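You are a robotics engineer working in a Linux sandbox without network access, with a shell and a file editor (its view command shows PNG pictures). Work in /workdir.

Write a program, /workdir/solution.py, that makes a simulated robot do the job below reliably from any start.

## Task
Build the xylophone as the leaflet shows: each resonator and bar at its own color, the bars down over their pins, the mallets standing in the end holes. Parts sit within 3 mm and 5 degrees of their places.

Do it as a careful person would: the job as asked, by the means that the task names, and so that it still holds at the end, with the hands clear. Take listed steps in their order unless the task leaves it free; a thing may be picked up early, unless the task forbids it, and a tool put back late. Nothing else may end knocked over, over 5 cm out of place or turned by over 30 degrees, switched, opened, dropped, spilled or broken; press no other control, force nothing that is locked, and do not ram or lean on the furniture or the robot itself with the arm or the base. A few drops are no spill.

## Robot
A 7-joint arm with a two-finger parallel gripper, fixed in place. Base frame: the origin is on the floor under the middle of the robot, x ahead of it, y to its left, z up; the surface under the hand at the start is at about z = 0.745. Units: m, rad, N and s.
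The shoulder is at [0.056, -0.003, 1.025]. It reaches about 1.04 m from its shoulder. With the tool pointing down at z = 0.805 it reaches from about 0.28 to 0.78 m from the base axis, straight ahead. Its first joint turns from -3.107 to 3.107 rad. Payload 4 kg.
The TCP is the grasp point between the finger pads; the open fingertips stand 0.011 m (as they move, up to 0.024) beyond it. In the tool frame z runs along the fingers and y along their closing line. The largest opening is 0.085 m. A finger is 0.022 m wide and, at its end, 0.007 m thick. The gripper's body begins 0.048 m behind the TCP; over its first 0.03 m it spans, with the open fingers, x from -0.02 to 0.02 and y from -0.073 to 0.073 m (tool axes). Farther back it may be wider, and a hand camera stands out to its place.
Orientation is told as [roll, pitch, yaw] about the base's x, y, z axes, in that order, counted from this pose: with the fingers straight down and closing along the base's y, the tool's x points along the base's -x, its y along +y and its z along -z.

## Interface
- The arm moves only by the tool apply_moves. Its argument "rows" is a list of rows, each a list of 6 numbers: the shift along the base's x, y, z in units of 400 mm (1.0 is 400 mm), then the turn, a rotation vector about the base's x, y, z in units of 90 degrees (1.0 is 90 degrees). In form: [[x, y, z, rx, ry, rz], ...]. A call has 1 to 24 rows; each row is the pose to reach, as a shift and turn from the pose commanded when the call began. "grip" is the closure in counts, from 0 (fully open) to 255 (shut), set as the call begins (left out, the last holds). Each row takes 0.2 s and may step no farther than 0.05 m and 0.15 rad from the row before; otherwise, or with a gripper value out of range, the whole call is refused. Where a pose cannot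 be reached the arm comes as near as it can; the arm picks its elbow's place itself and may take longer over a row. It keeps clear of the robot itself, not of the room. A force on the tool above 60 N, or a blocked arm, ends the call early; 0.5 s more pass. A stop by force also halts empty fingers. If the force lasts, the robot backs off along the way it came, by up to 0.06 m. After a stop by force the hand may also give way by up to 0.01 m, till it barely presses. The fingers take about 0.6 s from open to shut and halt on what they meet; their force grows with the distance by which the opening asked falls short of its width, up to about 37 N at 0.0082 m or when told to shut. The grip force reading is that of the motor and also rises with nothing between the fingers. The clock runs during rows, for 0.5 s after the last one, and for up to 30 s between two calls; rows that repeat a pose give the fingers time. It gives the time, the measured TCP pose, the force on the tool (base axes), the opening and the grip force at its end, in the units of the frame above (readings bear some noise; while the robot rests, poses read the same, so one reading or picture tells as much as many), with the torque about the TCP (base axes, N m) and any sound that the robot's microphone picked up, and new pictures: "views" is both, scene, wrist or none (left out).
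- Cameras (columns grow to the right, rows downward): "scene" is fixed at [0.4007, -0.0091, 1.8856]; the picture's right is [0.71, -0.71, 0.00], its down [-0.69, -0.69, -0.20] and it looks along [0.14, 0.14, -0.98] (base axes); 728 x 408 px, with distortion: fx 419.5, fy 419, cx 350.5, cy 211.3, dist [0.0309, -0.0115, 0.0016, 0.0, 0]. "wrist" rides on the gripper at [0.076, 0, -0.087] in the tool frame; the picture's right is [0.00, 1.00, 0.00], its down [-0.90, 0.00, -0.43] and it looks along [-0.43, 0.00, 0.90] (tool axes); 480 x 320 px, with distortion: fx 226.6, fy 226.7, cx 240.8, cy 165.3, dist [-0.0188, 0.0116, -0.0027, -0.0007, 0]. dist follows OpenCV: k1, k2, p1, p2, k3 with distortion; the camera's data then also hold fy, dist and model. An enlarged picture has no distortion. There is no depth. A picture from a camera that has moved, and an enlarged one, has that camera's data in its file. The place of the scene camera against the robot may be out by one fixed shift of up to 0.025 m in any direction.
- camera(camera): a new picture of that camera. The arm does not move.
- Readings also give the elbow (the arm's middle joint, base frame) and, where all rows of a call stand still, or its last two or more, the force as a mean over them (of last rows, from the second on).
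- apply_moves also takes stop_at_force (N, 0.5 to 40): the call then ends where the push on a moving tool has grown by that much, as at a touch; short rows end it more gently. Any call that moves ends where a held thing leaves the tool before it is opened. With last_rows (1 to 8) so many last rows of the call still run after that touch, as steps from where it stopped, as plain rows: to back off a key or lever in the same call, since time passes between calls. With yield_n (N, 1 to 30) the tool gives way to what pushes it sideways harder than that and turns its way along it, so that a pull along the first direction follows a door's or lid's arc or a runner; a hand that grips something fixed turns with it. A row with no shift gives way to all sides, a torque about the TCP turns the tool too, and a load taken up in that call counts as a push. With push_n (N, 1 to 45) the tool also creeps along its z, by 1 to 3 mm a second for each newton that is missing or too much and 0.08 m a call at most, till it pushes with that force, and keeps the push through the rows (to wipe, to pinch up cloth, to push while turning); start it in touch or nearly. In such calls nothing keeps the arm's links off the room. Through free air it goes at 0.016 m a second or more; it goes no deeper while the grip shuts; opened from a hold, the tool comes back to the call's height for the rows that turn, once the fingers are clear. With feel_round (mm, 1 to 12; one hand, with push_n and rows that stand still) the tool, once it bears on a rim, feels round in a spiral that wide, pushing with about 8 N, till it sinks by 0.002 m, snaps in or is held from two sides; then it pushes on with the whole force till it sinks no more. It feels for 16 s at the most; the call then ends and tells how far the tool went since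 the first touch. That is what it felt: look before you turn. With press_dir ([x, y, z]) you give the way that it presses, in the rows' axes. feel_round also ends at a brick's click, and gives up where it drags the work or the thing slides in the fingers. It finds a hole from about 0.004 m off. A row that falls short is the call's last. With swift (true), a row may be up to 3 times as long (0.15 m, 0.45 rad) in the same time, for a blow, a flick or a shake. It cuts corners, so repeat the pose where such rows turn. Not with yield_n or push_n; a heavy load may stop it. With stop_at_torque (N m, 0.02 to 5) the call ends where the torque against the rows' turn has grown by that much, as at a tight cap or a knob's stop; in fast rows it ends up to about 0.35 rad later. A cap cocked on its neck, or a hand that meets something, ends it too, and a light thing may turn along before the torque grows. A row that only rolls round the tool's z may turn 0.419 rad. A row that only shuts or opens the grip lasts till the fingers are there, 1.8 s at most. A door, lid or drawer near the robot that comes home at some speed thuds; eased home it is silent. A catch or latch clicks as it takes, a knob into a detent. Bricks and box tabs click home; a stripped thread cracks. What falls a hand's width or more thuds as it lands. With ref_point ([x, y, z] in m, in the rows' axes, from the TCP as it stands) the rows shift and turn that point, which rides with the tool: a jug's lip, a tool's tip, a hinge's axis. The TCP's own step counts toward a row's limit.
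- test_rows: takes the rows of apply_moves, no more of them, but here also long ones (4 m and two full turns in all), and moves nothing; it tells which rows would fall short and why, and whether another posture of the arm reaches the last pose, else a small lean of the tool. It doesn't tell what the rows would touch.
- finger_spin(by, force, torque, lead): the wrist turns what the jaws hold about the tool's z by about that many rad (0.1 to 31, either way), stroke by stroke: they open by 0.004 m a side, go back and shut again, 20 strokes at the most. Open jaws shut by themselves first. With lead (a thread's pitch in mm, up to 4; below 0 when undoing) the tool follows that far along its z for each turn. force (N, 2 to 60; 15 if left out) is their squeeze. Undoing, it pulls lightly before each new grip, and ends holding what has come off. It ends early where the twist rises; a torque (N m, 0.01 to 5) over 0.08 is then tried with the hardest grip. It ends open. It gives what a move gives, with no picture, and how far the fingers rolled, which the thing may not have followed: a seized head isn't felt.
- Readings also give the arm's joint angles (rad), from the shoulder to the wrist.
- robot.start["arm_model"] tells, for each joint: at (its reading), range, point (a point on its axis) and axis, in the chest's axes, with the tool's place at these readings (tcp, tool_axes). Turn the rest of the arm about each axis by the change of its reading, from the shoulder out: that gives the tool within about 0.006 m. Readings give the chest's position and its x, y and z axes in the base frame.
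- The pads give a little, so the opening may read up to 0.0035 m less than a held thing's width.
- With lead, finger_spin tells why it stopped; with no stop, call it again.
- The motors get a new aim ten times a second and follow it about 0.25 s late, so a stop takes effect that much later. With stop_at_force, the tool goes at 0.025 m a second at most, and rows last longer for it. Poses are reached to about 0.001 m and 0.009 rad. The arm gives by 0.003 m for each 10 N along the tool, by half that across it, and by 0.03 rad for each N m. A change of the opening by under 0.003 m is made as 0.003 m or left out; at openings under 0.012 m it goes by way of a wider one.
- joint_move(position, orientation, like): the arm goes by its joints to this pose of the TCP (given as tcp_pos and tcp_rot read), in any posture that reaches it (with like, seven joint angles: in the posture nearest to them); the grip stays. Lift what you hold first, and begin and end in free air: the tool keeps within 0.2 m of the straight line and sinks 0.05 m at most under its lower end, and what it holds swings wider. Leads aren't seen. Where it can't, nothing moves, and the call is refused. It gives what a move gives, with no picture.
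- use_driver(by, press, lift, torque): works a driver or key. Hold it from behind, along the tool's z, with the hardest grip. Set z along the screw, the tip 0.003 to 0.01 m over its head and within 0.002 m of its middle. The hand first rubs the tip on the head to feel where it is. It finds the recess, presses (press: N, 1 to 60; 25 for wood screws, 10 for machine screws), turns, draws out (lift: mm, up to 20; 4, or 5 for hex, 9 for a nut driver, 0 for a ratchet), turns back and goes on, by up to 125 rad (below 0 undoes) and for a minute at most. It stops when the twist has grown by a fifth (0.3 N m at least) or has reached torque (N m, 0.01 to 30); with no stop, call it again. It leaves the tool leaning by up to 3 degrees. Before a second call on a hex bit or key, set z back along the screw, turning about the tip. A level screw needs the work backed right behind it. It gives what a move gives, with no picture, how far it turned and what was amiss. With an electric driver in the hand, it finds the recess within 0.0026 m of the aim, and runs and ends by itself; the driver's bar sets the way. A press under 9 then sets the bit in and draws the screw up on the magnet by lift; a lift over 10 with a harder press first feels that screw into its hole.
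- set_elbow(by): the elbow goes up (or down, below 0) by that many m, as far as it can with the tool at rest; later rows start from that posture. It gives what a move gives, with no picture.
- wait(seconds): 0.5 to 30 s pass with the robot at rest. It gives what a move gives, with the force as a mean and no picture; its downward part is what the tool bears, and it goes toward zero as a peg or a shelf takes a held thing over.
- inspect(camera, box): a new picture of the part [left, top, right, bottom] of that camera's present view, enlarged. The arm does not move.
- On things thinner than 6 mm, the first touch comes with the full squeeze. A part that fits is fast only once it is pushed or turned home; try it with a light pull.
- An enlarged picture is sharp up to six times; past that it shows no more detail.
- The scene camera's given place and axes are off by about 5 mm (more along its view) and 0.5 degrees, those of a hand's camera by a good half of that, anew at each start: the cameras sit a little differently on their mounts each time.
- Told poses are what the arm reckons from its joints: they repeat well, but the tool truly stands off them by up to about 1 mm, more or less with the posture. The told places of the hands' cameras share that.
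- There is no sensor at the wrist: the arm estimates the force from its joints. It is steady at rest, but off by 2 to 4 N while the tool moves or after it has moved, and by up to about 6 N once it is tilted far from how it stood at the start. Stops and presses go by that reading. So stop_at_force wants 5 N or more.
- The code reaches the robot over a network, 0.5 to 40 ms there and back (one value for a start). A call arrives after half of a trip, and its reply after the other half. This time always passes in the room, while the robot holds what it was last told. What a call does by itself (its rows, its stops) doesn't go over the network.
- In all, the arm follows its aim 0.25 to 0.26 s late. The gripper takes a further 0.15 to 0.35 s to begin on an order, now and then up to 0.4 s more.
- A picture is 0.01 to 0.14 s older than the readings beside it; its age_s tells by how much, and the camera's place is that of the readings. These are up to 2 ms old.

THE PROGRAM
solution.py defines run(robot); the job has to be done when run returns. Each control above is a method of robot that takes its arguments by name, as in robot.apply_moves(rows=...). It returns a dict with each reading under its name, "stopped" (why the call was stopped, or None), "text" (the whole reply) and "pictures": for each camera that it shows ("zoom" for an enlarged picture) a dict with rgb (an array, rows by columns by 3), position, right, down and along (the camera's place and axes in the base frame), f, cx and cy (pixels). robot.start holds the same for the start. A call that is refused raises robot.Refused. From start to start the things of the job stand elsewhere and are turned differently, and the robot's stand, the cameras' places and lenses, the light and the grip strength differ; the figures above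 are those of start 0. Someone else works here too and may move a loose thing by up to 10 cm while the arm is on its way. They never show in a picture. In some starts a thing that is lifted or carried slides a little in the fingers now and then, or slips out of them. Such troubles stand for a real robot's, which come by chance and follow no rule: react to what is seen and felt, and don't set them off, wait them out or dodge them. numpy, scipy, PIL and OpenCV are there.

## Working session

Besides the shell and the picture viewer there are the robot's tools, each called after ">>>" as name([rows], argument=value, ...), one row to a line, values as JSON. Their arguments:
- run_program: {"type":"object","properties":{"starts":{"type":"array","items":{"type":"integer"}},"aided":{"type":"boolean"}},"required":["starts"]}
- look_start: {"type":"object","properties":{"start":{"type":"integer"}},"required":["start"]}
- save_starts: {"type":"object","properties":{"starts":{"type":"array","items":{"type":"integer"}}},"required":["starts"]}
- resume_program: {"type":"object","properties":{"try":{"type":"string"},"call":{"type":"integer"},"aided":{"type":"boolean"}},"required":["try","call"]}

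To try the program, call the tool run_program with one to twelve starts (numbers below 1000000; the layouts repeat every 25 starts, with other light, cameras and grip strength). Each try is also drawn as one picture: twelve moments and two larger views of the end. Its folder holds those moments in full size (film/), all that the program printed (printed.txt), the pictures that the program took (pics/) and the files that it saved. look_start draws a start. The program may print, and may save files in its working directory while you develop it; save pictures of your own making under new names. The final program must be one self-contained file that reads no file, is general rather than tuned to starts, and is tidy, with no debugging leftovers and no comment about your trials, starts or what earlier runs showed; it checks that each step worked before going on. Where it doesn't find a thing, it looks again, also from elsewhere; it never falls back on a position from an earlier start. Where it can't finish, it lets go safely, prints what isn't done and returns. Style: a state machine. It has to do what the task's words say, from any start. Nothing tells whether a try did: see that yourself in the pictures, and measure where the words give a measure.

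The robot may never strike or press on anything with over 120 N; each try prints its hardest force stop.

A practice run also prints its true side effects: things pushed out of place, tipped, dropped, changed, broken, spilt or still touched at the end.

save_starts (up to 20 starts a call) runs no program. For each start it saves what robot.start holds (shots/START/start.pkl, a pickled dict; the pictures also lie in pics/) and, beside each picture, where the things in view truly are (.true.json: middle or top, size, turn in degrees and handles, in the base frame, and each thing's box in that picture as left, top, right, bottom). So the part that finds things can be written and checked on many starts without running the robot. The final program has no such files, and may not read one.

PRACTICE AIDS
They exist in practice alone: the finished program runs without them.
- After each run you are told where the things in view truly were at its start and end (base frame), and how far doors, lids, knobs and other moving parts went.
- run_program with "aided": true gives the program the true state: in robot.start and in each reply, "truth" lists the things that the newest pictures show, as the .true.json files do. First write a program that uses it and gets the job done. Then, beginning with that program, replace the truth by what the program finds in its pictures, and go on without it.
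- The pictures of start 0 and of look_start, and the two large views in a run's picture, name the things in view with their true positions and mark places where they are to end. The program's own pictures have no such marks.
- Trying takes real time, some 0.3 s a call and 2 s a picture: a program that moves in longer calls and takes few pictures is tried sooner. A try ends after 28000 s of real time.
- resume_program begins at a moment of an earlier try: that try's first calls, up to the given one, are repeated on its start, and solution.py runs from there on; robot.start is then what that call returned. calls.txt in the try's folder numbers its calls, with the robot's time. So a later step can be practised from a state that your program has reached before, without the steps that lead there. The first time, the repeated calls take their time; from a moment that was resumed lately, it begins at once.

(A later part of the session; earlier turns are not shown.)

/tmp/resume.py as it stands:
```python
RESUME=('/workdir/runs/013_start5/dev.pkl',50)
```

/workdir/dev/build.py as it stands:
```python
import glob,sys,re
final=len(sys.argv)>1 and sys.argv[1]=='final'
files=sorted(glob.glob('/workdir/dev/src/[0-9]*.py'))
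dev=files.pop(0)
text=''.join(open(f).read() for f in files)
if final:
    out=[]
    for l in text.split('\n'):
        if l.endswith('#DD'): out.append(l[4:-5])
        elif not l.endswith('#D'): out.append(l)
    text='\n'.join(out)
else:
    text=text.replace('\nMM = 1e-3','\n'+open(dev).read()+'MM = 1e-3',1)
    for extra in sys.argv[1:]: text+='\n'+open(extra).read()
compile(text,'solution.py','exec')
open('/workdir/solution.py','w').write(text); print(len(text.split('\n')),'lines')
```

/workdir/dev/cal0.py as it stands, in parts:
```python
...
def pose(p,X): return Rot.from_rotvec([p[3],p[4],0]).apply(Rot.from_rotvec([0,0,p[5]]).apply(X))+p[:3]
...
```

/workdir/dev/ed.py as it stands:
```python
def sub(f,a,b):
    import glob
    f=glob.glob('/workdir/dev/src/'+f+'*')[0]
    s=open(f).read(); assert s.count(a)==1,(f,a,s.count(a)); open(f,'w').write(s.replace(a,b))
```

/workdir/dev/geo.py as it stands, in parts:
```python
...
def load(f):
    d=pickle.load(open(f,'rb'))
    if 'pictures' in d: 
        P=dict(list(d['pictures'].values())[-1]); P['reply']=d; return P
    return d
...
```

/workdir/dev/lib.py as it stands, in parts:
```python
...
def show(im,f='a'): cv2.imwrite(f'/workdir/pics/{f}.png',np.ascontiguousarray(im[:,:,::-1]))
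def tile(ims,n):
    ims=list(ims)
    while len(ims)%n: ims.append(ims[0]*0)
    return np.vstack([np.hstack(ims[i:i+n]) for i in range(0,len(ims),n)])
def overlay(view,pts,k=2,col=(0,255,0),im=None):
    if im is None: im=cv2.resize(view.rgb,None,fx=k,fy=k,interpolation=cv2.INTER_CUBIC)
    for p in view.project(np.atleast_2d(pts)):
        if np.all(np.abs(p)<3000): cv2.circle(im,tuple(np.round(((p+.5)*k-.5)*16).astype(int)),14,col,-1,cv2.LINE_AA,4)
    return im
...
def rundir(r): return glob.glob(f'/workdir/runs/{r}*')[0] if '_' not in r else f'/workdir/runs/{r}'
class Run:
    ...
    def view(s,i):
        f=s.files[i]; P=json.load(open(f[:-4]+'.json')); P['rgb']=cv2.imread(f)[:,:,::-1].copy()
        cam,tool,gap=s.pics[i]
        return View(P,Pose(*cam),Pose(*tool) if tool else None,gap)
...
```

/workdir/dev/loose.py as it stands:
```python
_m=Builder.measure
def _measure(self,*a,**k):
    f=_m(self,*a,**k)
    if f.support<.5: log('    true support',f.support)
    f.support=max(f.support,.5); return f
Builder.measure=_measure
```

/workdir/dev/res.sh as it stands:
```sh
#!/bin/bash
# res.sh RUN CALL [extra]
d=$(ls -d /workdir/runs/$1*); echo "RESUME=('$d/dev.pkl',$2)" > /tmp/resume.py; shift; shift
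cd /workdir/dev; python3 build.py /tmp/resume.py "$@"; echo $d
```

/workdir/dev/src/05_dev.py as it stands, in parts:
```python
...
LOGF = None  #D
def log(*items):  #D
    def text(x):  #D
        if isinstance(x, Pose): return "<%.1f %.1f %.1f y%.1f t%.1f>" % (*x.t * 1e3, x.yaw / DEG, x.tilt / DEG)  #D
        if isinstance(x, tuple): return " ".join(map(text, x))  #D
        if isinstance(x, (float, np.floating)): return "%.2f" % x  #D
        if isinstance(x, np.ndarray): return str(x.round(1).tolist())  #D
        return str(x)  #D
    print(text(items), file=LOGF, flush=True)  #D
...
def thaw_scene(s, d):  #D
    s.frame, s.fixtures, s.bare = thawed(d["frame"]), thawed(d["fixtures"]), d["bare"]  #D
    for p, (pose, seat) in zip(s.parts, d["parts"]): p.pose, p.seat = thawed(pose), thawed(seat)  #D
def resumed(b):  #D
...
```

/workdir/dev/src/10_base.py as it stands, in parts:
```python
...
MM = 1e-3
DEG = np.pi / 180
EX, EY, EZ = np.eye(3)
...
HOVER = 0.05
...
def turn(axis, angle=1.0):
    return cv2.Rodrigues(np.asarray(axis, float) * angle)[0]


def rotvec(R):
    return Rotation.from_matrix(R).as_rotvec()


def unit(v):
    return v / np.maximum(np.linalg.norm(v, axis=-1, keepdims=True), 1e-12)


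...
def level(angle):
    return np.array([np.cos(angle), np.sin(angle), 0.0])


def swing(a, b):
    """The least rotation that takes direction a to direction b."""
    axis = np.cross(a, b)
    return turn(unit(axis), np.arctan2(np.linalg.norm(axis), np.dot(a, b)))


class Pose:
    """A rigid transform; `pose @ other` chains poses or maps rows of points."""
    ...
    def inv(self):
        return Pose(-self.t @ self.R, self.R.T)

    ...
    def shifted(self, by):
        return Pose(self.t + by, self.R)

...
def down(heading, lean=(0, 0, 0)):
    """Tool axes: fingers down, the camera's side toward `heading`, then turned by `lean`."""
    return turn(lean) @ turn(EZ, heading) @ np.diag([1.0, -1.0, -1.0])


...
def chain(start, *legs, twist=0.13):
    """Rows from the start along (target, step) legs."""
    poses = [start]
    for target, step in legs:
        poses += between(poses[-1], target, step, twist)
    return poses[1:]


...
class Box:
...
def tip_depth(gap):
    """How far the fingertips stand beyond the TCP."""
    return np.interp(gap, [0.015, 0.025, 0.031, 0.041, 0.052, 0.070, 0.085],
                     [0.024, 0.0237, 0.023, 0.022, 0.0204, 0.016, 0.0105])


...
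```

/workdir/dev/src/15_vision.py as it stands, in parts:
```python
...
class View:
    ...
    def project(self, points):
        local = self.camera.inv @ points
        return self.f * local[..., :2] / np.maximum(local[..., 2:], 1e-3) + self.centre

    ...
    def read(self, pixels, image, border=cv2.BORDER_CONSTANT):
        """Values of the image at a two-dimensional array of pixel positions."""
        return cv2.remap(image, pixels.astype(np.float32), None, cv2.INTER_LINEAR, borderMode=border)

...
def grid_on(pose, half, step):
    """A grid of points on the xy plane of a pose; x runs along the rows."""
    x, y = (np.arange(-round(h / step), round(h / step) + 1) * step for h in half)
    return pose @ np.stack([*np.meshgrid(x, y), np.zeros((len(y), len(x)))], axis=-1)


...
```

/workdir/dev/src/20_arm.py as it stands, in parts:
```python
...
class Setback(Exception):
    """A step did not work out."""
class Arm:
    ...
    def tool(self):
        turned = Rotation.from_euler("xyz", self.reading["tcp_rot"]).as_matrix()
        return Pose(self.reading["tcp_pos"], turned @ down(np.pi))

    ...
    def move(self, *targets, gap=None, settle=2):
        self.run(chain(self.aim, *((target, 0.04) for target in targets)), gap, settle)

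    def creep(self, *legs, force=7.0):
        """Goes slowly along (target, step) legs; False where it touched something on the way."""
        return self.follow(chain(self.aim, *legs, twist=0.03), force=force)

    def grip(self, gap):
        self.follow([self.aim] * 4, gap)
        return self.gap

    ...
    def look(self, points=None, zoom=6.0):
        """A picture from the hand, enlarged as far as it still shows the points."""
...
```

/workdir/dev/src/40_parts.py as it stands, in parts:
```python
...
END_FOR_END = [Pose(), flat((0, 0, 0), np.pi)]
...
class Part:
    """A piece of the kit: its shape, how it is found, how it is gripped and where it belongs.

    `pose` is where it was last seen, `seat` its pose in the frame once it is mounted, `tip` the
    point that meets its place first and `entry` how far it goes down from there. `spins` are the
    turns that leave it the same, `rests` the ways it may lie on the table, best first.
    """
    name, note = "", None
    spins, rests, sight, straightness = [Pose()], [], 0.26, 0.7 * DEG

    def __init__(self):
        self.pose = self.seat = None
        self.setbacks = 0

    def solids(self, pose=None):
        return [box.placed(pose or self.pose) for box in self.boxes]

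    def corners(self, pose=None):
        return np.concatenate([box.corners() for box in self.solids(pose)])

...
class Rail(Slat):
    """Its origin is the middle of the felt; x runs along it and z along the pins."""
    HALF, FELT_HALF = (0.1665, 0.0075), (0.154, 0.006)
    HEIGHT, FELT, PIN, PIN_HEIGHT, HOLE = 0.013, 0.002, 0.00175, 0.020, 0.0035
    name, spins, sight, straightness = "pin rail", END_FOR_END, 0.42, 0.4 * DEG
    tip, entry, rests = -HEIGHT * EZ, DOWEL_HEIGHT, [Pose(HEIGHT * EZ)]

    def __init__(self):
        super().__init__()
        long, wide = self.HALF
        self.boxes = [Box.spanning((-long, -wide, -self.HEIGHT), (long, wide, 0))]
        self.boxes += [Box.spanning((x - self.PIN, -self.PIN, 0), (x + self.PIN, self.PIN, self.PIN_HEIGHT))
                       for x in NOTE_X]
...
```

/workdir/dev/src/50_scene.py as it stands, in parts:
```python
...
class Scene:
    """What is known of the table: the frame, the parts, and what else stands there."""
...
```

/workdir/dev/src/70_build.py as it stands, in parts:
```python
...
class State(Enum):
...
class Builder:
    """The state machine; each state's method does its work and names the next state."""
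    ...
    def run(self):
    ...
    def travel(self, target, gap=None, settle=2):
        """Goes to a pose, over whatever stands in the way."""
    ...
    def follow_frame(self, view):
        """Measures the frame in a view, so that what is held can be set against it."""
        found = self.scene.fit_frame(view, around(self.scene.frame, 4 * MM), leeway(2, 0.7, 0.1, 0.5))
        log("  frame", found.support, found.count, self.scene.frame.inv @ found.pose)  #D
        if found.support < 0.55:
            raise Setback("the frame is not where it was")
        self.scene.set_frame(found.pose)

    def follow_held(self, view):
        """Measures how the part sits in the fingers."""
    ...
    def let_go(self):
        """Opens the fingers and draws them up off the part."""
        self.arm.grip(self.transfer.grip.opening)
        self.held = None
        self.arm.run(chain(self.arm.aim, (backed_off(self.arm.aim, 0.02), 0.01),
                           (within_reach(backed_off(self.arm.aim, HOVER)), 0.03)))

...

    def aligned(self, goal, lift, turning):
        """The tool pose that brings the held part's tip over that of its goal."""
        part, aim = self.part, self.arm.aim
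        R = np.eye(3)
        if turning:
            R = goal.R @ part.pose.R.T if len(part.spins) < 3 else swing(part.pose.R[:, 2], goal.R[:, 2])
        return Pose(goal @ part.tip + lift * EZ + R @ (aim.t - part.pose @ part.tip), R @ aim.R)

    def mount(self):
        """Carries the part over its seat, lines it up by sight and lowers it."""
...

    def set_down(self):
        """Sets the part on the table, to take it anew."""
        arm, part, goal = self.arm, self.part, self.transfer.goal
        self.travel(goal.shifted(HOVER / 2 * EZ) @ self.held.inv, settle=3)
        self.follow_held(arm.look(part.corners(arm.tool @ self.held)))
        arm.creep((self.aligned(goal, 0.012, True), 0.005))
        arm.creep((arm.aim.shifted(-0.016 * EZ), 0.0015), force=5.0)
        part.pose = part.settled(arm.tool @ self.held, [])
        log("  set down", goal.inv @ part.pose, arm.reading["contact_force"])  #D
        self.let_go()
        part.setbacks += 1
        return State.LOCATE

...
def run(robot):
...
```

View /workdir/pics/a.png

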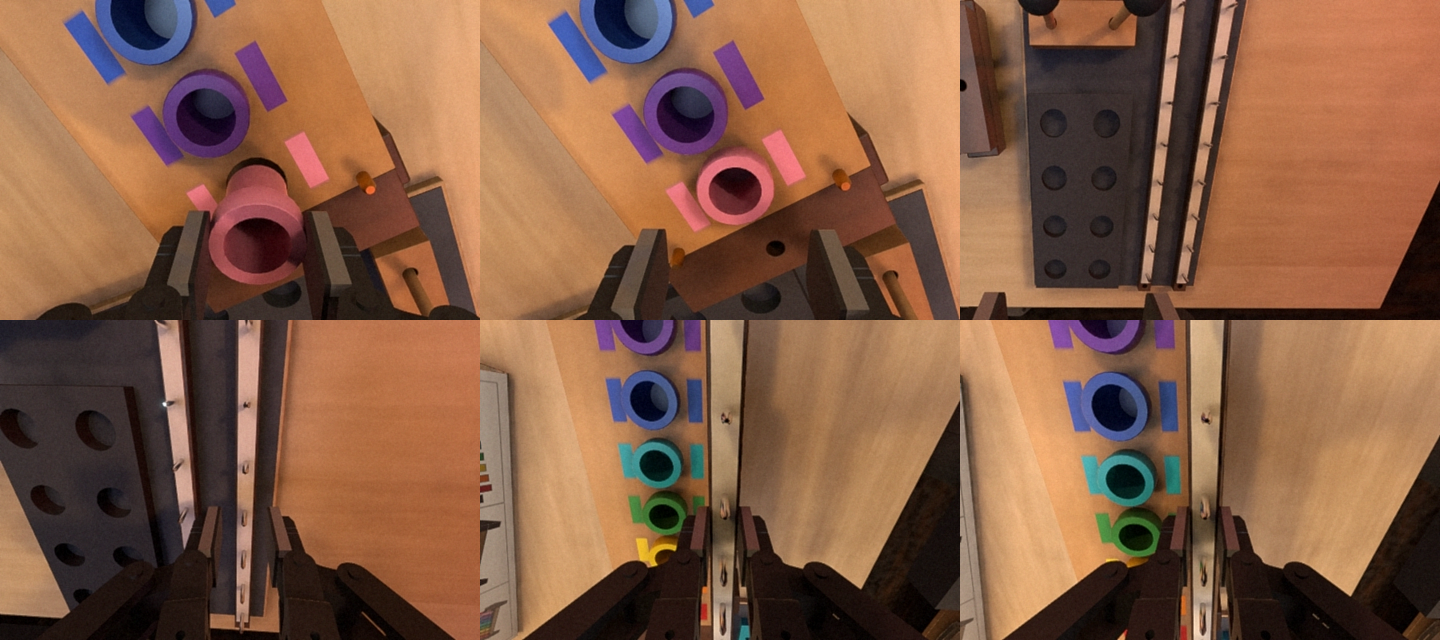

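```bash
cd /workdir/dev; grep -A3 "#162" ../runs/014_start5/log.txt; tail -8 ../runs/014_start5/calls.txt; cat > x.py <<'E'
def _run(self):
    resumed(self); arm,F=self.arm,self.scene.frame
    arm.reading=arm.robot.inner.start; arm.aim=arm.tool
    log(F.inv@arm.tool, arm.reading['contact_force'])
    arm.grip(.03); arm.move(arm.aim.shifted(.06*EZ))
    for x,v in ((.159,-.043),(-.159,-.043),(-.159,.043)):
        p=F@np.array([x,v,.012])
        for d in ((0,0,0),(0.05,0.07,0)) if v<0 else ((0.05,0.07,0),):
            R=down(F.yaw+90*DEG)
            arm.move(Pose(p+F.R@np.array(d)*[1,1,1]-R@arm.mount.t+.16*EZ,R),settle=3)
            arm.look(Box(Pose(p),np.array([.02,.02,.012])).corners())
Builder.run=_run
E
./res.sh 014 162 x.py
```

```text
278 #162 CHOOSE pink resonator
278 #162 LOCATE pin rail
  aside 0.80 139 <0.8 1.5 3.0 y0.2 t3.3>
  plan 1.17 <0.0 0.0 13.5 y0.0 t180.0> seat tool <504.8 -419.6 835.8 y0.3 t176.7> 0.31
  above 0.81 0.80 104 <-0.5 -1.6 -1.8 y-0.2 t3.9> <504.5 -417.6 770.5 y0.1 t0.6>
170 294.7 s apply_moves
171 294.7 s inspect
172 296.3 s apply_moves
173 296.3 s inspect
174 297.2 s apply_moves
175 299.4 s apply_moves
176 301.5 s apply_moves
177 304.8 s apply_moves
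1697 lines
/workdir/runs/014_start5
```

>>> resume_program(try="014_start5", call=175)

```text
start 5: the program ran to its end; ended at 315 s after 12 calls; force stops 0; side effects: none; picture: runs/015_start5/film.png
truly, at the start (base frame, m): xylophone frame middle [0.564, -0.003, 0.793], turned -85.0 degrees; red resonator middle [0.486, -0.313, 0.795], turned -90.0 degrees; red xylophone bar middle [0.495, 0.332, 0.761], turned 1.0 degrees; orange resonator middle [0.428, -0.257, 0.791], turned -90.0 degrees; orange xylophone bar middle [0.621, 0.326, 0.761], turned 1.0 degrees; yellow resonator middle [0.544, -0.313, 0.787], turned -90.0 degrees; yellow xylophone bar middle [0.36, 0.337, 0.761], turned -175.0 degrees; green resonator middle [0.37, -0.257, 0.785], turned -90.0 degrees; green xylophone bar middle [0.579, 0.333, 0.761], turned 1.0 degrees; teal resonator middle [0.428, -0.313, 0.781], turned -90.0 degrees; teal xylophone bar middle [0.453, 0.323, 0.761], turned 1.0 degrees; blue resonator middle [0.544, -0.257, 0.778], turned -90.0 degrees; blue xylophone bar middle [0.663, 0.335, 0.761], turned 1.0 degrees; purple resonator middle [0.37, -0.313, 0.776], turned -90.0 degrees; purple xylophone bar middle [0.537, 0.325, 0.761], turned 1.0 degrees; pink resonator middle [0.486, -0.257, 0.774], turned -90.0 degrees
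truly, at the end (base frame, m): xylophone frame middle [0.564, -0.003, 0.793], turned -85.0 degrees; red resonator middle [0.553, 0.137, 0.801], turned -41.0 degrees; red xylophone bar middle [0.495, 0.332, 0.761], turned 1.0 degrees; orange resonator middle [0.556, 0.098, 0.805], turned 5.0 degrees; orange xylophone bar middle [0.621, 0.326, 0.761], turned 1.0 degrees; yellow resonator middle [0.559, 0.058, 0.809], turned 6.0 degrees; yellow xylophone bar middle [0.36, 0.337, 0.761], turned -175.0 degrees; green resonator middle [0.562, 0.016, 0.811], turned -84.0 degrees; green xylophone bar middle [0.579, 0.333, 0.761], turned 1.0 degrees; teal resonator middle [0.567, -0.023, 0.815], turned -84.0 degrees; teal xylophone bar middle [0.453, 0.323, 0.761], turned 1.0 degrees; blue resonator middle [0.57, -0.063, 0.818], turned 168.0 degrees; blue xylophone bar middle [0.663, 0.335, 0.761], turned 1.0 degrees; purple resonator middle [0.572, -0.103, 0.82], turned -99.0 degrees; purple xylophone bar middle [0.537, 0.325, 0.761], turned 1.0 degrees; pink resonator middle [0.576, -0.141, 0.821], turned 5.0 degrees
Not mounted: pin rail, pin rail, red bar, orange bar, yellow bar, green bar, teal bar, blue bar, purple bar, pink bar, mallet, mallet
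```

```bash
cd /workdir/dev; cat ../runs/015_start5/log.txt; cat > p.py <<'E'
from lib import *
R=Run(sys.argv[1]); idx=[int(i)%len(R.pics) for i in sys.argv[2:]] or range(len(R.pics))
ims=[cv2.putText(R.view(i).rgb,str(i),(5,18),0,.6,(255,255,255),2) for i in idx]
show(tile(ims,min(len(ims),2 if len(ims)==4 else 3)))
E
python3 p.py 015
```

```text
<-0.9 -42.6 34.7 y-0.3 t179.3> [0.2, 1.7, 2.5]
```

View /workdir/pics/a.png

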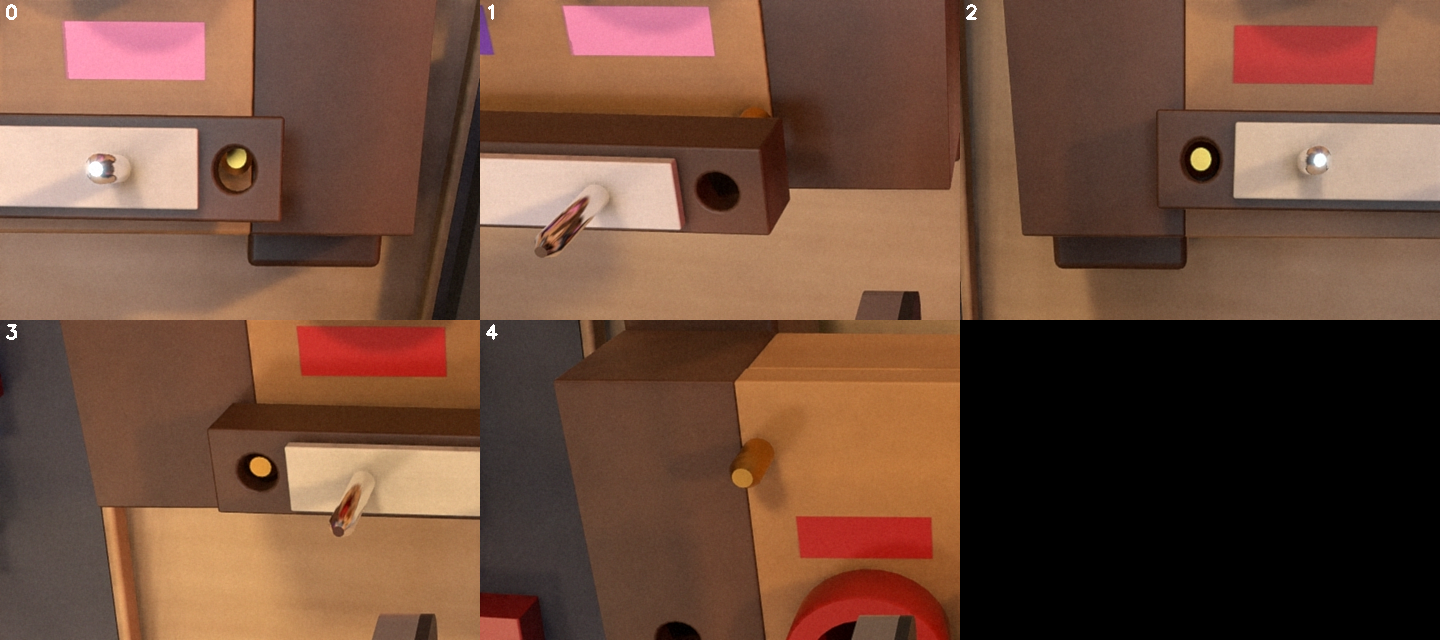

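```bash
cd /workdir/dev; cat >> lib.py <<'E'
def tri(*obs):
    A=np.zeros((3,3));b=np.zeros(3)
    for v,p in obs:
        d=unit(v.camera.R@np.r_[(np.array(p)-v.centre)/v.f,1]); M=np.eye(3)-np.outer(d,d); A+=M; b+=M@v.camera.t
    return np.linalg.solve(A,b)
def snap(r,call=None):
    S=pickle.load(open(rundir(r)+'/dev.pkl','rb'))['snaps']; d=S[call or max(k for k in S if k!='start')]
    s=Scene(); thaw_scene(s,d); return s
def ortho(view,pose,half,step=.1e-3):
    g=grid_on(pose,half,step)[::-1]; return view.read(view.project(g),view.rgb)
E
python3 - <<'E'
from lib import *
R=Run('015'); F=snap('014',162).frame; a,b=R.view(2),R.view(3)
for n,p,q in [('felt',(276,123),(287,124)),('felt',(274,198),(285,187)),('top',(198,110),(208,110)),('top',(197,207),(218,190)),('pin',(357,160),(339,211)),('hole',(240,161),(257,151)),('dowel',(241,159),(260,147)),('mark',(274,25),(297,6)),('mark',(414,84),(447,56)),('block',(225,60),(249,30))]:
    print(n,F.inv@tri((a,p),(b,q))*1e3)
E
```

```text
felt [-152.8   -36.68   15.16]
felt [-153.41  -48.15   16.73]
top [-166.35  -34.73   13.85]
top [-166.85  -50.2    13.08]
pin [-140.88  -42.72   35.57]
hole [-159.03  -42.58   13.17]
dowel [-158.81  -42.27   12.04]
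mark [-152.9  -20.3    0.1]
mark [-126.64  -29.31    0.21]
block [-162.11  -25.41   -1.62]
```

```bash
cd /workdir/dev; python3 - <<'E'
from ed import sub
import re
sub('40','''    HALF, FELT_HALF = (0.1665, 0.0075), (0.154, 0.006)
    HEIGHT, FELT, PIN, PIN_HEIGHT, HOLE = 0.013, 0.002, 0.00175, 0.020, 0.0035
    name, spins, sight, straightness = "pin rail", END_FOR_END, 0.42, 0.4 * DEG''','''    HALF, FELT_HALF = (0.1665, 0.008), (0.153, 0.006)
    HEIGHT, FELT, PIN, PIN_HEIGHT, HOLE = 0.015, 0.002, 0.00175, 0.0205, 0.0035
    name, spins, sight, squareness = "pin rail", END_FOR_END, 0.42, 0.08 * DEG''')
sub('40','spins, rests, sight, straightness = [Pose()], [], 0.26, 0.7 * DEG','spins, rests, sight, squareness = [Pose()], [], 0.26, 0.4 * DEG')
s=open('src/70_build.py').read()
a=s.index('    def aligned('); b=s.index('    def set_down(')
s=s[:a]+'''    def correction(self, goal):
        """The turn that the held part needs to lie like its goal."""
        part = self.part
        return goal.R @ part.pose.R.T if len(part.spins) < 3 else swing(part.pose.R[:, 2], goal.R[:, 2])

    def aligned(self, goal, lift, R=np.eye(3)):
        """The aim that turns the held part by R and brings its tip over that of its goal."""
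        part, aim = self.part, self.arm.aim
        return Pose(goal @ part.tip + lift * EZ + R @ (aim.t - part.pose @ part.tip), R @ aim.R)

    def line_up(self, goal, lift):
        """Corrects the aim until the readings put the held part squarely over its goal."""
        arm, part = self.arm, self.part
        for attempt in range(9):
            part.pose = arm.tool @ self.held
            miss = goal @ part.tip + lift * EZ - part.pose @ part.tip
            twist = rotvec(self.correction(goal))
            log("    line", goal.R.T @ miss / MM, (goal.R.T @ twist / DEG * 10))  #D
            twist *= np.abs(twist) > (0.5 * DEG, 0.5 * DEG, part.squareness)
            if np.hypot(*miss[:2]) < 0.35 * MM * (1 + attempt / 4) and abs(miss[2]) < 1 * MM and not twist.any():
                return
            arm.run(chain(arm.aim, (self.aligned(goal, lift, turn(twist)), 0.012), twist=0.05))

    def sight_seat(self):
        """Measures the frame and the held part in one picture; gives the part's goal."""
        arm, scene, part, seat = self.arm, self.scene, self.part, self.transfer.seat
        deck = Box(scene.frame @ Pose(seat.t * EX), np.array([0.065, 0.032, 0])).corners()
        view = arm.look(np.vstack([deck, part.corners(arm.tool @ self.held)]))
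        part.pose = view.tool @ self.held
        self.follow_frame(view)
        self.follow_held(view)
        return scene.frame @ seat

    def lower(self, goal):
        """Lowers the lined-up part under a force limit; True where it went all the way."""
        arm, part = self.arm, self.part
        part.pose = arm.tool @ self.held
        lift = (part.pose @ part.tip - goal @ part.tip)[2]
        inside, near, home = (arm.aim.shifted((height - lift) * EZ)
                              for height in (part.entry - 0.005, 0.003, -0.0007))
        arm.creep((inside, 0.0015), (near, 0.005), (home, 0.0015))
        part.pose = arm.tool @ self.held
        log("  lowered", goal.R.T @ (part.pose @ part.tip - goal @ part.tip) / MM, goal.R.T @ rotvec(self.correction(goal)) / DEG * 10, arm.reading["contact_force"], arm.gap / MM)  #D
        return (part.pose @ part.tip - goal @ part.tip)[2] < 2 * MM

    def mount(self):
        """Carries the part over its seat, lines it up by sight and lowers it."""
        arm, part = self.arm, self.part
        goal, lift = self.scene.frame @ self.transfer.seat, part.entry + 0.003
        self.travel(goal.shifted((part.entry + HOVER / 2) * EZ) @ self.held.inv, settle=3)
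        for attempt in range(5):
            goal = self.sight_seat()
            arm.run(chain(arm.aim, (self.aligned(goal, lift, self.correction(goal)), 0.012), twist=0.05), settle=3)
            goal = self.sight_seat().shifted(1 * MM * level(2.1 * attempt) * (attempt > 1))
            self.line_up(goal, lift)
            if self.lower(goal):
                self.let_go()
                part.pose = goal
                return State.CHECK
            arm.creep((self.aligned(goal, lift + 0.006) if False else arm.aim.shifted(0.012 * EZ), 0.004), force=12.0)
        raise Setback("the part did not go home")

'''+s[b:]
s=s.replace("self.aligned(goal, lift + 0.006) if False else arm.aim.shifted(0.012 * EZ)","arm.aim.shifted((goal @ part.tip - part.pose @ part.tip + (lift + 0.006) * EZ) * EZ)")
s=s.replace("self.aligned(goal, 0.012, True)","self.aligned(goal, 0.012, self.correction(goal))")
open('src/70_build.py','w').write(s)
E
./res.sh 014 162 loose.py
```

```text
1711 lines
/workdir/runs/014_start5
```

>>> resume_program(try="014_start5", call=162)

```text
start 5: the program ran to its end; ended at 442 s after 107 calls; force stops 0; side effects: none; picture: runs/016_start5/film.png
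truly, at the start (base frame, m): xylophone frame middle [0.564, -0.003, 0.793], turned -85.0 degrees; red resonator middle [0.486, -0.313, 0.795], turned -90.0 degrees; red xylophone bar middle [0.495, 0.332, 0.761], turned 1.0 degrees; orange resonator middle [0.428, -0.257, 0.791], turned -90.0 degrees; orange xylophone bar middle [0.621, 0.326, 0.761], turned 1.0 degrees; yellow resonator middle [0.544, -0.313, 0.787], turned -90.0 degrees; yellow xylophone bar middle [0.36, 0.337, 0.761], turned -175.0 degrees; green resonator middle [0.37, -0.257, 0.785], turned -90.0 degrees; green xylophone bar middle [0.579, 0.333, 0.761], turned 1.0 degrees; teal resonator middle [0.428, -0.313, 0.781], turned -90.0 degrees; teal xylophone bar middle [0.453, 0.323, 0.761], turned 1.0 degrees; blue resonator middle [0.544, -0.257, 0.778], turned -90.0 degrees; blue xylophone bar middle [0.663, 0.335, 0.761], turned 1.0 degrees; purple resonator middle [0.37, -0.313, 0.776], turned -90.0 degrees; purple xylophone bar middle [0.537, 0.325, 0.761], turned 1.0 degrees; pink resonator middle [0.486, -0.257, 0.774], turned -90.0 degrees
truly, at the end (base frame, m): xylophone frame middle [0.564, -0.003, 0.793], turned -85.0 degrees; red resonator middle [0.553, 0.137, 0.801], turned -41.0 degrees; red xylophone bar middle [0.551, 0.138, 0.853], turned -85.0 degrees; orange xylophone bar middle [0.554, 0.099, 0.853], turned -85.0 degrees; yellow resonator middle [0.559, 0.058, 0.809], turned 6.0 degrees; yellow xylophone bar middle [0.558, 0.058, 0.853], turned -85.0 degrees; green resonator middle [0.562, 0.017, 0.811], turned -84.0 degrees; green xylophone bar middle [0.577, 0.333, 0.761], turned 1.0 degrees; teal resonator middle [0.567, -0.023, 0.815], turned -84.0 degrees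; teal xylophone bar middle [0.451, 0.323, 0.761], turned 1.0 degrees; blue resonator middle [0.57, -0.063, 0.818], turned 168.0 degrees; blue xylophone bar middle [0.664, 0.335, 0.761], turned 2.0 degrees; purple resonator middle [0.572, -0.103, 0.82], turned -99.0 degrees; purple xylophone bar middle [0.538, 0.325, 0.761], turned 1.0 degrees; pink resonator middle [0.576, -0.141, 0.821], turned 5.0 degrees; pink xylophone bar middle [0.411, 0.33, 0.761], turned 1.0 degrees
Not mounted: green bar, teal bar, blue bar, purple bar, pink bar, mallet, mallet
```

```bash
cd /workdir/dev; grep -v -e search -e CHOOSE -e PICK -e CHECK -e MOUNT ../runs/016_start5/log.txt | cut -c1-100 ;  python3 p.py 016 -9 -8 -7 -6 -5 -4 -3 -2 -1
```

```text
278 #162 LOCATE pin rail
  aside 0.90 139 <0.4 0.6 1.3 y-0.1 t0.7>
  plan 1.15 <0.0 0.0 11.5 y0.0 t180.0> seat tool <504.5 -417.1 832.2 y0.0 t180.0> 0.04
  above 0.86 0.82 101 <0.0 -0.3 -0.1 y-0.0 t0.3> <504.6 -417.3 770.6 y0.0 t0.3>
  gripped 16.00 17.70 [0.2, 0.0, -0.2] [-0.2, -0.8, 3.5]
  frame 0.91 96 <-0.3 -0.6 -0.3 y-0.0 t0.0>
  held 0.88 60 [-0.3, 0.8, -0.7] [0.5, 0.3, -0.0]
  frame 0.99 83 <-0.1 0.2 -0.3 y0.0 t0.0>
  held 0.91 60 [-0.2, -0.0, -0.3] [0.2, 0.0, 0.0]
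    line [-1.3, 0.2, -0.4] [-3.6, 3.2, 1.5]
    line [0.1, -0.5, 0.1] [-3.6, 3.2, 1.5]
    line [0.0, -0.5, 0.1] [-3.6, 3.2, 1.5]
    line [-0.3, 0.6, 0.1] [-3.6, 3.2, 1.5]
    line [0.4, -0.4, -0.4] [-3.0, 3.2, -3.7]
    line [-0.2, 0.5, 0.2] [-3.6, 3.2, 1.5]
    line [-0.2, 0.5, 0.2] [-3.6, 3.2, 1.5]
    line [0.0, -0.4, -0.4] [-3.6, 3.2, -3.7]
    line [0.0, -0.4, -0.2] [-3.6, 3.2, 1.5]
  stop stopped in row 10: the force on the tool changed by as much as was asked; the commanded pose 
  lowered [-0.1, 0.6, 1.4] [-4.2, 2.0, 1.5] [1.2, -0.4, 2.7] 16.00
  frame 0.97 132 <0.1 -0.0 0.0 y0.0 t0.0>
  check 0.92 101 <0.2 0.5 1.1 y-0.0 t0.2>
312 #186 LOCATE pin rail
  aside 0.92 133 <0.6 0.2 0.5 y-0.1 t0.6>
  plan 1.75 <0.0 0.0 11.5 y0.0 t180.0> seat tool <504.3 -371.3 831.7 y-0.0 t180.0> -0.01
  above 0.93 0.89 101 <0.2 -0.1 0.4 y0.1 t0.3> <504.5 -371.4 770.6 y0.0 t0.3>
  gripped 16.00 20.10 [0.3, -0.0, -0.5] [0.3, 0.2, 2.0]
  frame 0.99 98 <0.2 -0.0 0.4 y-0.0 t0.0>
  held 0.92 60 [1.3, 0.8, -0.5] [0.2, 0.1, 0.0]
  frame 0.99 84 <-0.2 0.2 0.1 y-0.0 t0.0>
  held 0.88 58 [0.1, 0.0, -0.3] [-0.3, -0.0, -0.0]
    line [-1.5, 0.5, 0.4] [-0.8, 3.5, -0.0]
    line [-0.2, -0.0, -0.1] [-0.8, 3.5, -0.0]
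  stop stopped in row 6: the force on the tool changed by as much as was asked; the commanded pose n
  lowered [0.3, -0.1, 11.7] [0.3, 2.4, -1.2] [1.2, -0.2, 1.7] 16.00
  frame 0.99 88 <-0.0 0.1 -0.0 y0.0 t0.0>
  held 0.86 59 [0.7, -0.0, -0.2] [-0.4, -0.1, -0.1]
  frame 0.98 80 <0.2 -0.1 0.1 y0.0 t0.0>
  held 0.85 58 [-0.1, -0.0, -0.0] [-0.2, -0.1, 0.0]
    line [-0.8, 0.2, 0.8] [0.7, -0.8, -0.1]
    line [0.8, -0.4, -0.0] [0.7, -0.8, -0.1]
    line [-0.7, 0.1, 0.2] [0.7, -0.8, -0.1]
    line [0.2, 0.3, 0.1] [0.7, -0.8, -0.1]
  stop stopped in row 10: the force on the tool changed by as much as was asked; the commanded pose 
  lowered [0.8, -0.8, 1.1] [0.7, 0.4, -0.1] [0.9, -0.8, 2.7] 16.00
  frame 1.00 126 <0.0 -0.1 -0.2 y-0.0 t0.0>
  check 0.89 101 <0.2 -0.5 1.0 y-0.0 t0.3>
346 #210 LOCATE red bar
  aside 0.89 81 <-0.4 -0.5 -0.5 y0.2 t1.3>
  plan 0.75 <0.0 0.0 19.6 y0.0 t180.0> seat tool <493.1 332.2 830.7 y91.6 t180.0> 91.64
  above 0.88 0.86 74 <0.7 0.2 0.5 y-0.2 t1.0> <492.9 332.9 761.6 y91.4 t1.0>
  gripped 26.00 23.00 [-0.2, -0.2, 0.6] [1.0, -0.9, 2.3]
  frame 0.99 105 <0.2 0.1 -0.0 y0.1 t0.0>
  held 0.81 64 [0.2, 0.8, 0.4] [0.3, -0.0, 0.1]
  frame 0.98 88 <-0.2 0.2 0.1 y-0.1 t0.0>
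  held 0.83 64 [0.1, -0.1, 0.1] [0.0, 0.0, -0.0]
    line [-0.5, 0.9, 0.7] [-1.0, 1.7, -1.4]
    line [-0.2, -0.2, -0.2] [-1.0, 1.7, -1.4]
  lowered [0.4, 0.6, 0.3] [-1.0, 0.5, -1.4] [1.0, 0.0, 5.6] 26.00
  frame 0.98 82 <0.1 -0.2 0.0 y0.0 t0.0>
  check 0.93 67 <-0.7 1.5 0.8 y0.1 t0.1>
374 #227 LOCATE orange bar
  aside 0.91 88 <-0.0 0.0 0.3 y0.1 t1.7>
  plan 0.70 <0.0 0.0 19.6 y0.0 t180.0> seat tool <618.8 327.9 831.2 y91.5 t180.0> 91.52
  above 0.89 0.85 74 <-0.1 -0.7 -0.9 y-0.2 t1.3> <619.4 327.8 760.8 y91.3 t1.3>
  gripped 26.00 19.00 [0.2, 0.2, -0.5] [2.4, -1.8, 2.9]
  frame 0.96 132 <-0.1 0.3 0.1 y-0.0 t0.0>
  held 0.80 64 [0.1, 0.7, 0.0] [0.2, 0.1, -0.1]
  frame 0.96 114 <-0.2 0.1 0.2 y-0.0 t0.0>
  held 0.80 64 [0.1, -0.0, 0.0] [-0.0, -0.0, -0.0]
    line [-0.7, 0.9, 0.1] [0.6, 3.0, 2.0]
    line [-0.2, 0.0, 0.0] [0.6, 3.0, 2.0]
  lowered [-0.2, -0.2, 0.3] [0.6, 0.7, 2.0] [1.4, -0.4, 4.4] 26.00
  frame 0.93 111 <0.3 -0.5 -0.3 y-0.1 t0.0>
  check 0.88 67 <-1.1 1.3 0.7 y-0.3 t0.1>
399 #243 LOCATE yellow bar
  aside 0.85 88 <-0.1 0.5 -1.0 y0.2 t8.6>
  plan 2.08 <6.1 0.0 21.6 y0.0 t165.0> seat tool <358.8 331.1 833.2 y-85.0 t165.0> -84.96
  above 0.86 0.86 74 <-0.0 0.0 0.0 y-0.2 t0.3> <358.3 337.1 761.6 y-85.1 t0.3>
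  gripped 26.00 19.00 [0.1, 0.1, 0.1] [0.6, -0.7, 2.9]
  frame 0.92 141 <-0.1 0.4 0.1 y-0.0 t0.0>
  held 0.83 70 [0.7, 0.7, 0.2] [0.4, 0.2, -0.0]
  frame 0.88 110 <0.1 -0.2 -0.0 y0.1 t0.0>
  held 0.82 75 [-0.0, 0.0, 0.0] [-0.2, -0.2, 0.1]
    line [-1.4, 0.3, 0.4] [2.6, 1.4, -3.2]
    line [-0.3, 0.5, 0.4] [2.6, 1.4, -3.2]
    line [0.7, 0.1, -0.6] [2.6, 1.4, -3.2]
    line [0.1, -0.2, 1.1] [2.6, 1.4, -3.2]
    line [-0.1, -0.1, 0.0] [2.6, 1.4, -3.2]
  lowered [0.2, 0.0, 0.8] [1.5, -0.3, -2.9] [0.4, -1.6, 6.0] 26.00
  frame 0.65 138 <0.1 0.1 -0.1 y-0.1 t0.0>
  check 0.87 69 <0.6 1.4 1.2 y0.3 t0.6>
428 #262 LOCATE green bar
  aside 0.92 88 <-0.0 1.1 -0.5 y-0.4 t2.5>
  plan 1.44 <0.0 0.0 19.6 y0.0 t180.0> seat tool <575.7 334.8 830.2 y91.0 t180.0> 90.97
  above 0.89 0.86 74 <-0.0 0.1 0.5 y0.0 t0.6> <575.5 334.8 761.1 y91.0 t0.6>
  stop stopped in row 11: the force on the tool changed by as much as was asked; the commanded pose 
SETBACK green bar the fingers met something on their way down
437 #267 RECOVER green bar
437 #267 PARK green bar
```

View /workdir/pics/a.png

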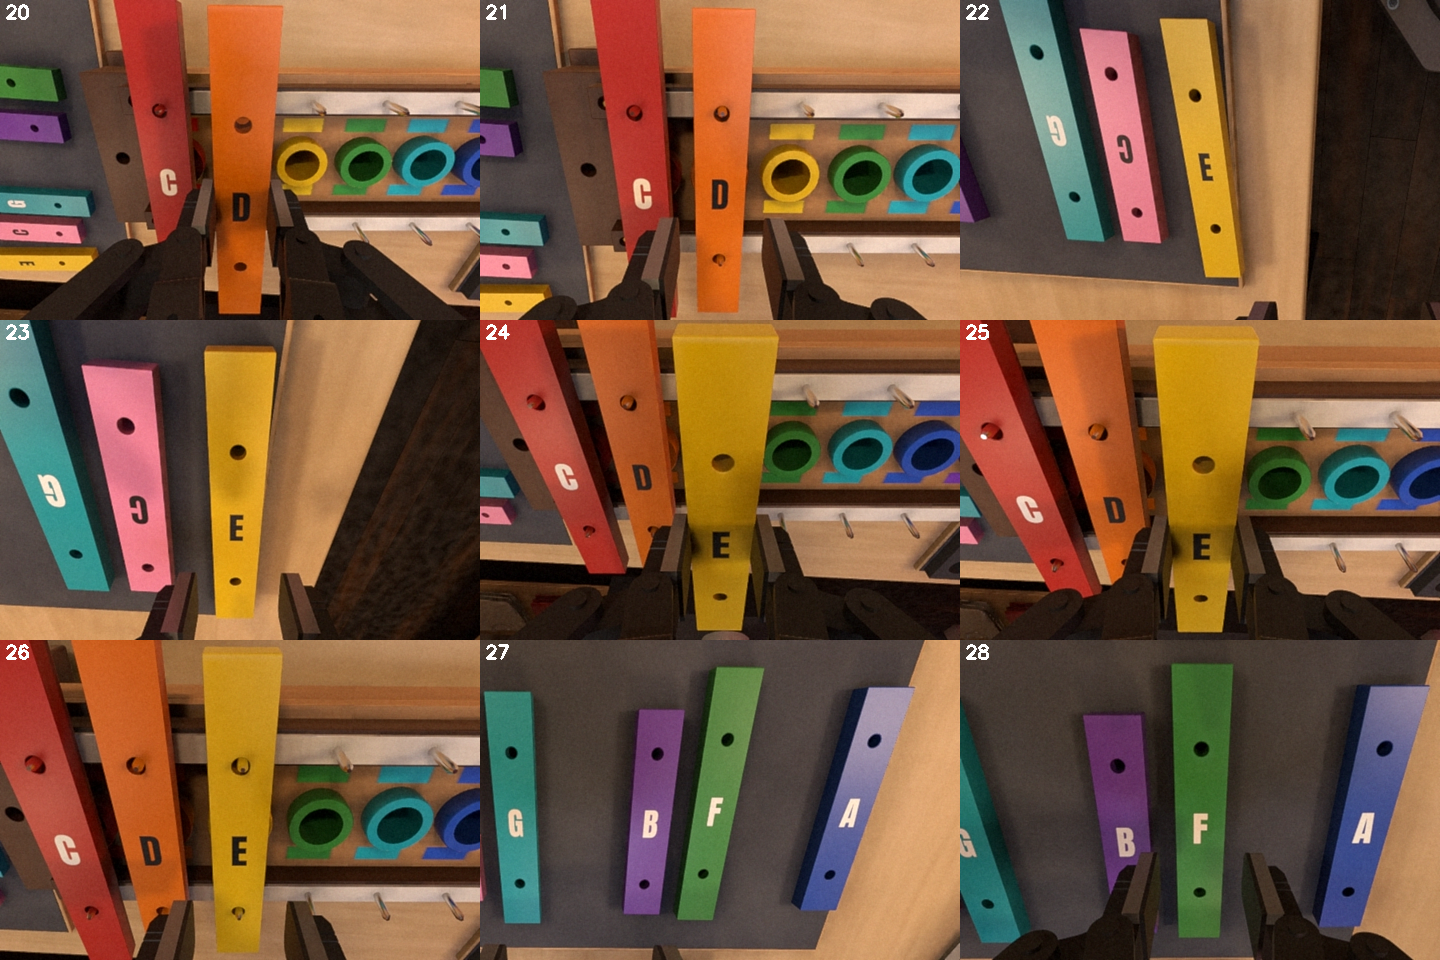

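```bash
cd /workdir/dev; python3 - <<'E'
from lib import *
R=Run('016')
print([round(p[2]*1e3,1) for p in R.pics])
E
cat > x.py <<'E'
def _run(self):
    resumed(self); arm,F=self.arm,self.scene.frame; r=arm.robot
    def row(d,**k):
        o=r.apply_moves(rows=[list(d)]*2,**k); return np.array(o['tcp_pos'])*1e3,np.array(o['tcp_rot'])/DEG
    def show(tag,seq):
        P=np.array([np.r_[a,b] for a,b in seq]); print(tag,np.round(P[0],2).tolist(),file=LOGF)
        for j in range(6):
            if np.ptp(P[:,j])>.09: print('   ',j,np.round(P[:,j]-P[0,j],2).tolist(),file=LOGF)
    row([0,0,.05,0,0,0])
    show('yaw .1',[row([0,0,0,0,0,s*.1/90]) for s in [1]*12+[-1]*8])
    show('x .2',[row([s*.2/400,0,0,0,0,0]) for s in [1]*12+[-1]*8])
    show('yaw big',[row([0,0,0,0,0,s/90]) for s in [3,-2.9,3,-2.9,3,-2.9,3,-2.9,3,-2.9,3,-2.9]])
    show('y big',[row([0,s/400,0,0,0,0]) for s in [5,-4.8]*6])
    show('pitch .1',[row([0,0,0,0,s*.1/90,0]) for s in [1]*12])
Builder.run=_run
E
./res.sh 016 262 x.py
```

```text
[50.0, 26.0, 16.0, 16.0, 26.4, 50.4, 26.4, 16.0, 16.0, 16.0, 16.0, 26.4, 50.4, 34.4, 26.0, 26.0, 34.0, 50.0, 34.0, 26.0, 26.0, 34.0, 50.0, 34.0, 26.0, 26.0, 34.0, 50.0, 34.0]
1720 lines
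/workdir/runs/016_start5
```

>>> resume_program(try="016_start5", call=262)

```text
start 5: the program ran to its end; ended at 497 s after 77 calls; force stops 0; side effects: none; picture: runs/017_start5/film.png
truly, at the start (base frame, m): xylophone frame middle [0.564, -0.003, 0.793], turned -85.0 degrees; red resonator middle [0.486, -0.313, 0.795], turned -90.0 degrees; red xylophone bar middle [0.495, 0.332, 0.761], turned 1.0 degrees; orange resonator middle [0.428, -0.257, 0.791], turned -90.0 degrees; orange xylophone bar middle [0.621, 0.326, 0.761], turned 1.0 degrees; yellow resonator middle [0.544, -0.313, 0.787], turned -90.0 degrees; yellow xylophone bar middle [0.36, 0.337, 0.761], turned -175.0 degrees; green resonator middle [0.37, -0.257, 0.785], turned -90.0 degrees; green xylophone bar middle [0.579, 0.333, 0.761], turned 1.0 degrees; teal resonator middle [0.428, -0.313, 0.781], turned -90.0 degrees; teal xylophone bar middle [0.453, 0.323, 0.761], turned 1.0 degrees; blue resonator middle [0.544, -0.257, 0.778], turned -90.0 degrees; blue xylophone bar middle [0.663, 0.335, 0.761], turned 1.0 degrees; purple resonator middle [0.37, -0.313, 0.776], turned -90.0 degrees; purple xylophone bar middle [0.537, 0.325, 0.761], turned 1.0 degrees; pink resonator middle [0.486, -0.257, 0.774], turned -90.0 degrees
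truly, at the end (base frame, m): xylophone frame middle [0.564, -0.003, 0.793], turned -85.0 degrees; red resonator middle [0.553, 0.137, 0.801], turned -41.0 degrees; red xylophone bar middle [0.551, 0.138, 0.853], turned -85.0 degrees; orange resonator middle [0.556, 0.098, 0.805], turned 5.0 degrees; orange xylophone bar middle [0.554, 0.099, 0.853], turned -85.0 degrees; yellow resonator middle [0.559, 0.058, 0.809], turned 6.0 degrees; yellow xylophone bar middle [0.558, 0.058, 0.853], turned -85.0 degrees; green resonator middle [0.562, 0.017, 0.811], turned -84.0 degrees; green xylophone bar middle [0.577, 0.333, 0.761], turned 1.0 degrees; teal resonator middle [0.567, -0.023, 0.815], turned -84.0 degrees; teal xylophone bar middle [0.451, 0.323, 0.761], turned 1.0 degrees; blue resonator middle [0.57, -0.063, 0.818], turned 168.0 degrees; blue xylophone bar middle [0.664, 0.335, 0.761], turned 2.0 degrees; purple resonator middle [0.572, -0.103, 0.82], turned -99.0 degrees; purple xylophone bar middle [0.537, 0.325, 0.761], turned 1.0 degrees; pink resonator middle [0.576, -0.141, 0.821], turned 5.0 degrees
Not mounted: green bar, teal bar, blue bar, purple bar, pink bar, mallet, mallet
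```

```bash
cd /workdir/dev; cat ../runs/017_start5/log.txt
```

```text
yaw .1 [563.3, 60.0, 943.6, 0.29, -14.9, -174.81]
    1 [0.0, 0.1, 0.1, 0.1, 0.1, 0.1, 0.1, 0.1, 0.1, 0.1, 0.1, 0.1, 0.1, 0.1, 0.1, 0.0, 0.0, 0.0, 0.0, 0.1]
    2 [0.0, 0.1, 0.1, 0.1, 0.1, 0.0, 0.1, 0.1, 0.1, 0.1, 0.1, 0.1, 0.1, 0.1, 0.1, 0.1, 0.1, 0.1, 0.1, 0.1]
    5 [0.0, 0.0, 0.0, 0.0, 0.0, 0.52, 0.52, 0.52, 0.52, 0.52, 0.97, 0.97, 0.97, 0.97, 0.97, 0.52, 0.52, 0.52, 0.52, 0.52]
x .2 [563.3, 60.0, 943.7, 0.29, -14.9, -174.29]
    0 [0.0, 0.0, 0.0, 0.0, 1.4, 1.4, 1.4, 1.3, 1.4, 1.4, 2.2, 2.2, 2.2, 2.2, 2.2, 2.2, 1.4, 1.4, 1.4, 1.4]
    1 [0.0, 0.0, 0.0, 0.0, -0.2, -0.2, -0.2, -0.2, -0.2, -0.2, -0.2, -0.1, -0.1, -0.2, -0.1, -0.1, -0.4, -0.3, -0.3, -0.3]
    2 [0.0, -0.1, -0.1, -0.1, 0.1, 0.3, 0.2, 0.2, 0.3, 0.2, 0.3, 0.5, 0.4, 0.4, 0.4, 0.4, 0.5, 0.0, 0.1, 0.1]
    4 [0.0, 0.0, 0.0, 0.0, 0.0, 0.11, 0.0, 0.0, 0.0, 0.0, 0.0, 0.11, 0.0, 0.0, 0.0, 0.0, 0.11, 0.0, 0.0, 0.0]
yaw big [564.2, 59.7, 943.8, 0.4, -14.9, -171.49]
    0 [0.0, 0.1, -0.3, -0.2, -0.2, -0.3, -0.3, -0.2, -0.2, -0.1, -0.1, -0.1]
    1 [0.0, -0.2, 0.2, 0.2, 0.1, 0.2, 0.2, 0.2, 0.0, 0.0, 0.0, -0.1]
    2 [0.0, 0.1, 0.2, 0.4, 0.4, 0.3, 0.3, 0.3, 0.4, 0.4, 0.4, 0.4]
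    4 [0.0, 0.0, 0.0, 0.0, 0.11, 0.0, 0.0, 0.0, 0.11, 0.06, 0.0, 0.0]
    5 [0.0, -2.92, -0.11, -3.04, -0.11, -2.81, 0.0, -2.81, 0.29, -2.64, 0.29, -2.58]
y big [563.8, 64.5, 944.1, 0.4, -14.9, -174.01]
    0 [0.0, 0.1, 0.2, 0.1, 0.1, 0.1, -0.1, 0.1, 0.3, 0.0, -0.2, -0.2]
    1 [0.0, -4.1, 0.5, -4.2, 0.5, -4.3, 1.4, -4.0, 1.4, -3.9, 1.6, -3.9]
    2 [0.0, -0.1, 0.0, 0.0, 0.0, -0.1, 0.4, -0.1, 0.4, -0.3, 0.0, 0.0]
    4 [0.0, 0.11, 0.0, 0.11, 0.0, 0.11, 0.0, 0.11, 0.0, 0.0, 0.0, 0.11]
pitch .1 [563.7, 60.7, 944.1, 0.4, -14.9, -174.06]
    0 [0.0, -0.1, -0.1, 0.0, 0.0, 0.0, 0.1, 0.1, 0.1, 0.2, 0.1, 0.2]
    1 [0.0, 0.0, 0.0, 0.0, 0.1, 0.1, 0.0, 0.0, 0.0, 0.1, 0.1, 0.0]
    2 [0.0, 0.0, 0.0, 0.0, -0.1, 0.0, 0.0, 0.0, 0.0, 0.0, 0.0, 0.0]
    3 [0.0, 0.0, 0.0, 0.0, 0.23, 0.23, -0.29, -0.29, -0.29, -0.11, -0.11, -0.11]
    4 [0.0, 0.0, 0.0, 0.0, -0.4, -0.4, -0.57, -0.57, -0.57, -1.09, -1.09, -1.09]
    5 [0.0, 0.06, 0.06, 0.06, -0.06, -0.06, 0.06, 0.06, 0.06, 0.06, 0.06, 0.06]
```

```bash
cd /workdir/dev; python3 - <<'E'
from lib import *
R=Run('016'); ims=[]
for i in (21,28):
    v=R.view(i); k=5; im=cv2.resize(np.clip(v.rgb.astype(float)*1.8,0,255).astype(np.uint8),None,fx=k,fy=k,interpolation=cv2.INTER_CUBIC)
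    tip=tip_depth(.034)
    for dz in range(0,35,5):
        for dy in (0,7,10,13,16,19):
            overlay(v,v.tool@np.array([.008 if dy>7 else .011,.017+.0008+dy*1e-3,tip-dz*1e-3]),k,(0,255,0),im)
    c=(v.project(v.tool@np.array([.01,.027,tip-.015]))*k).astype(int)
    im=cv2.copyMakeBorder(im,400,400,400,400,0); ims.append(im[c[1]+400-330:c[1]+400+330,c[0]+400-330:c[0]+400+330])
show(tile(ims,2))
E
```

```text
(no output)
```

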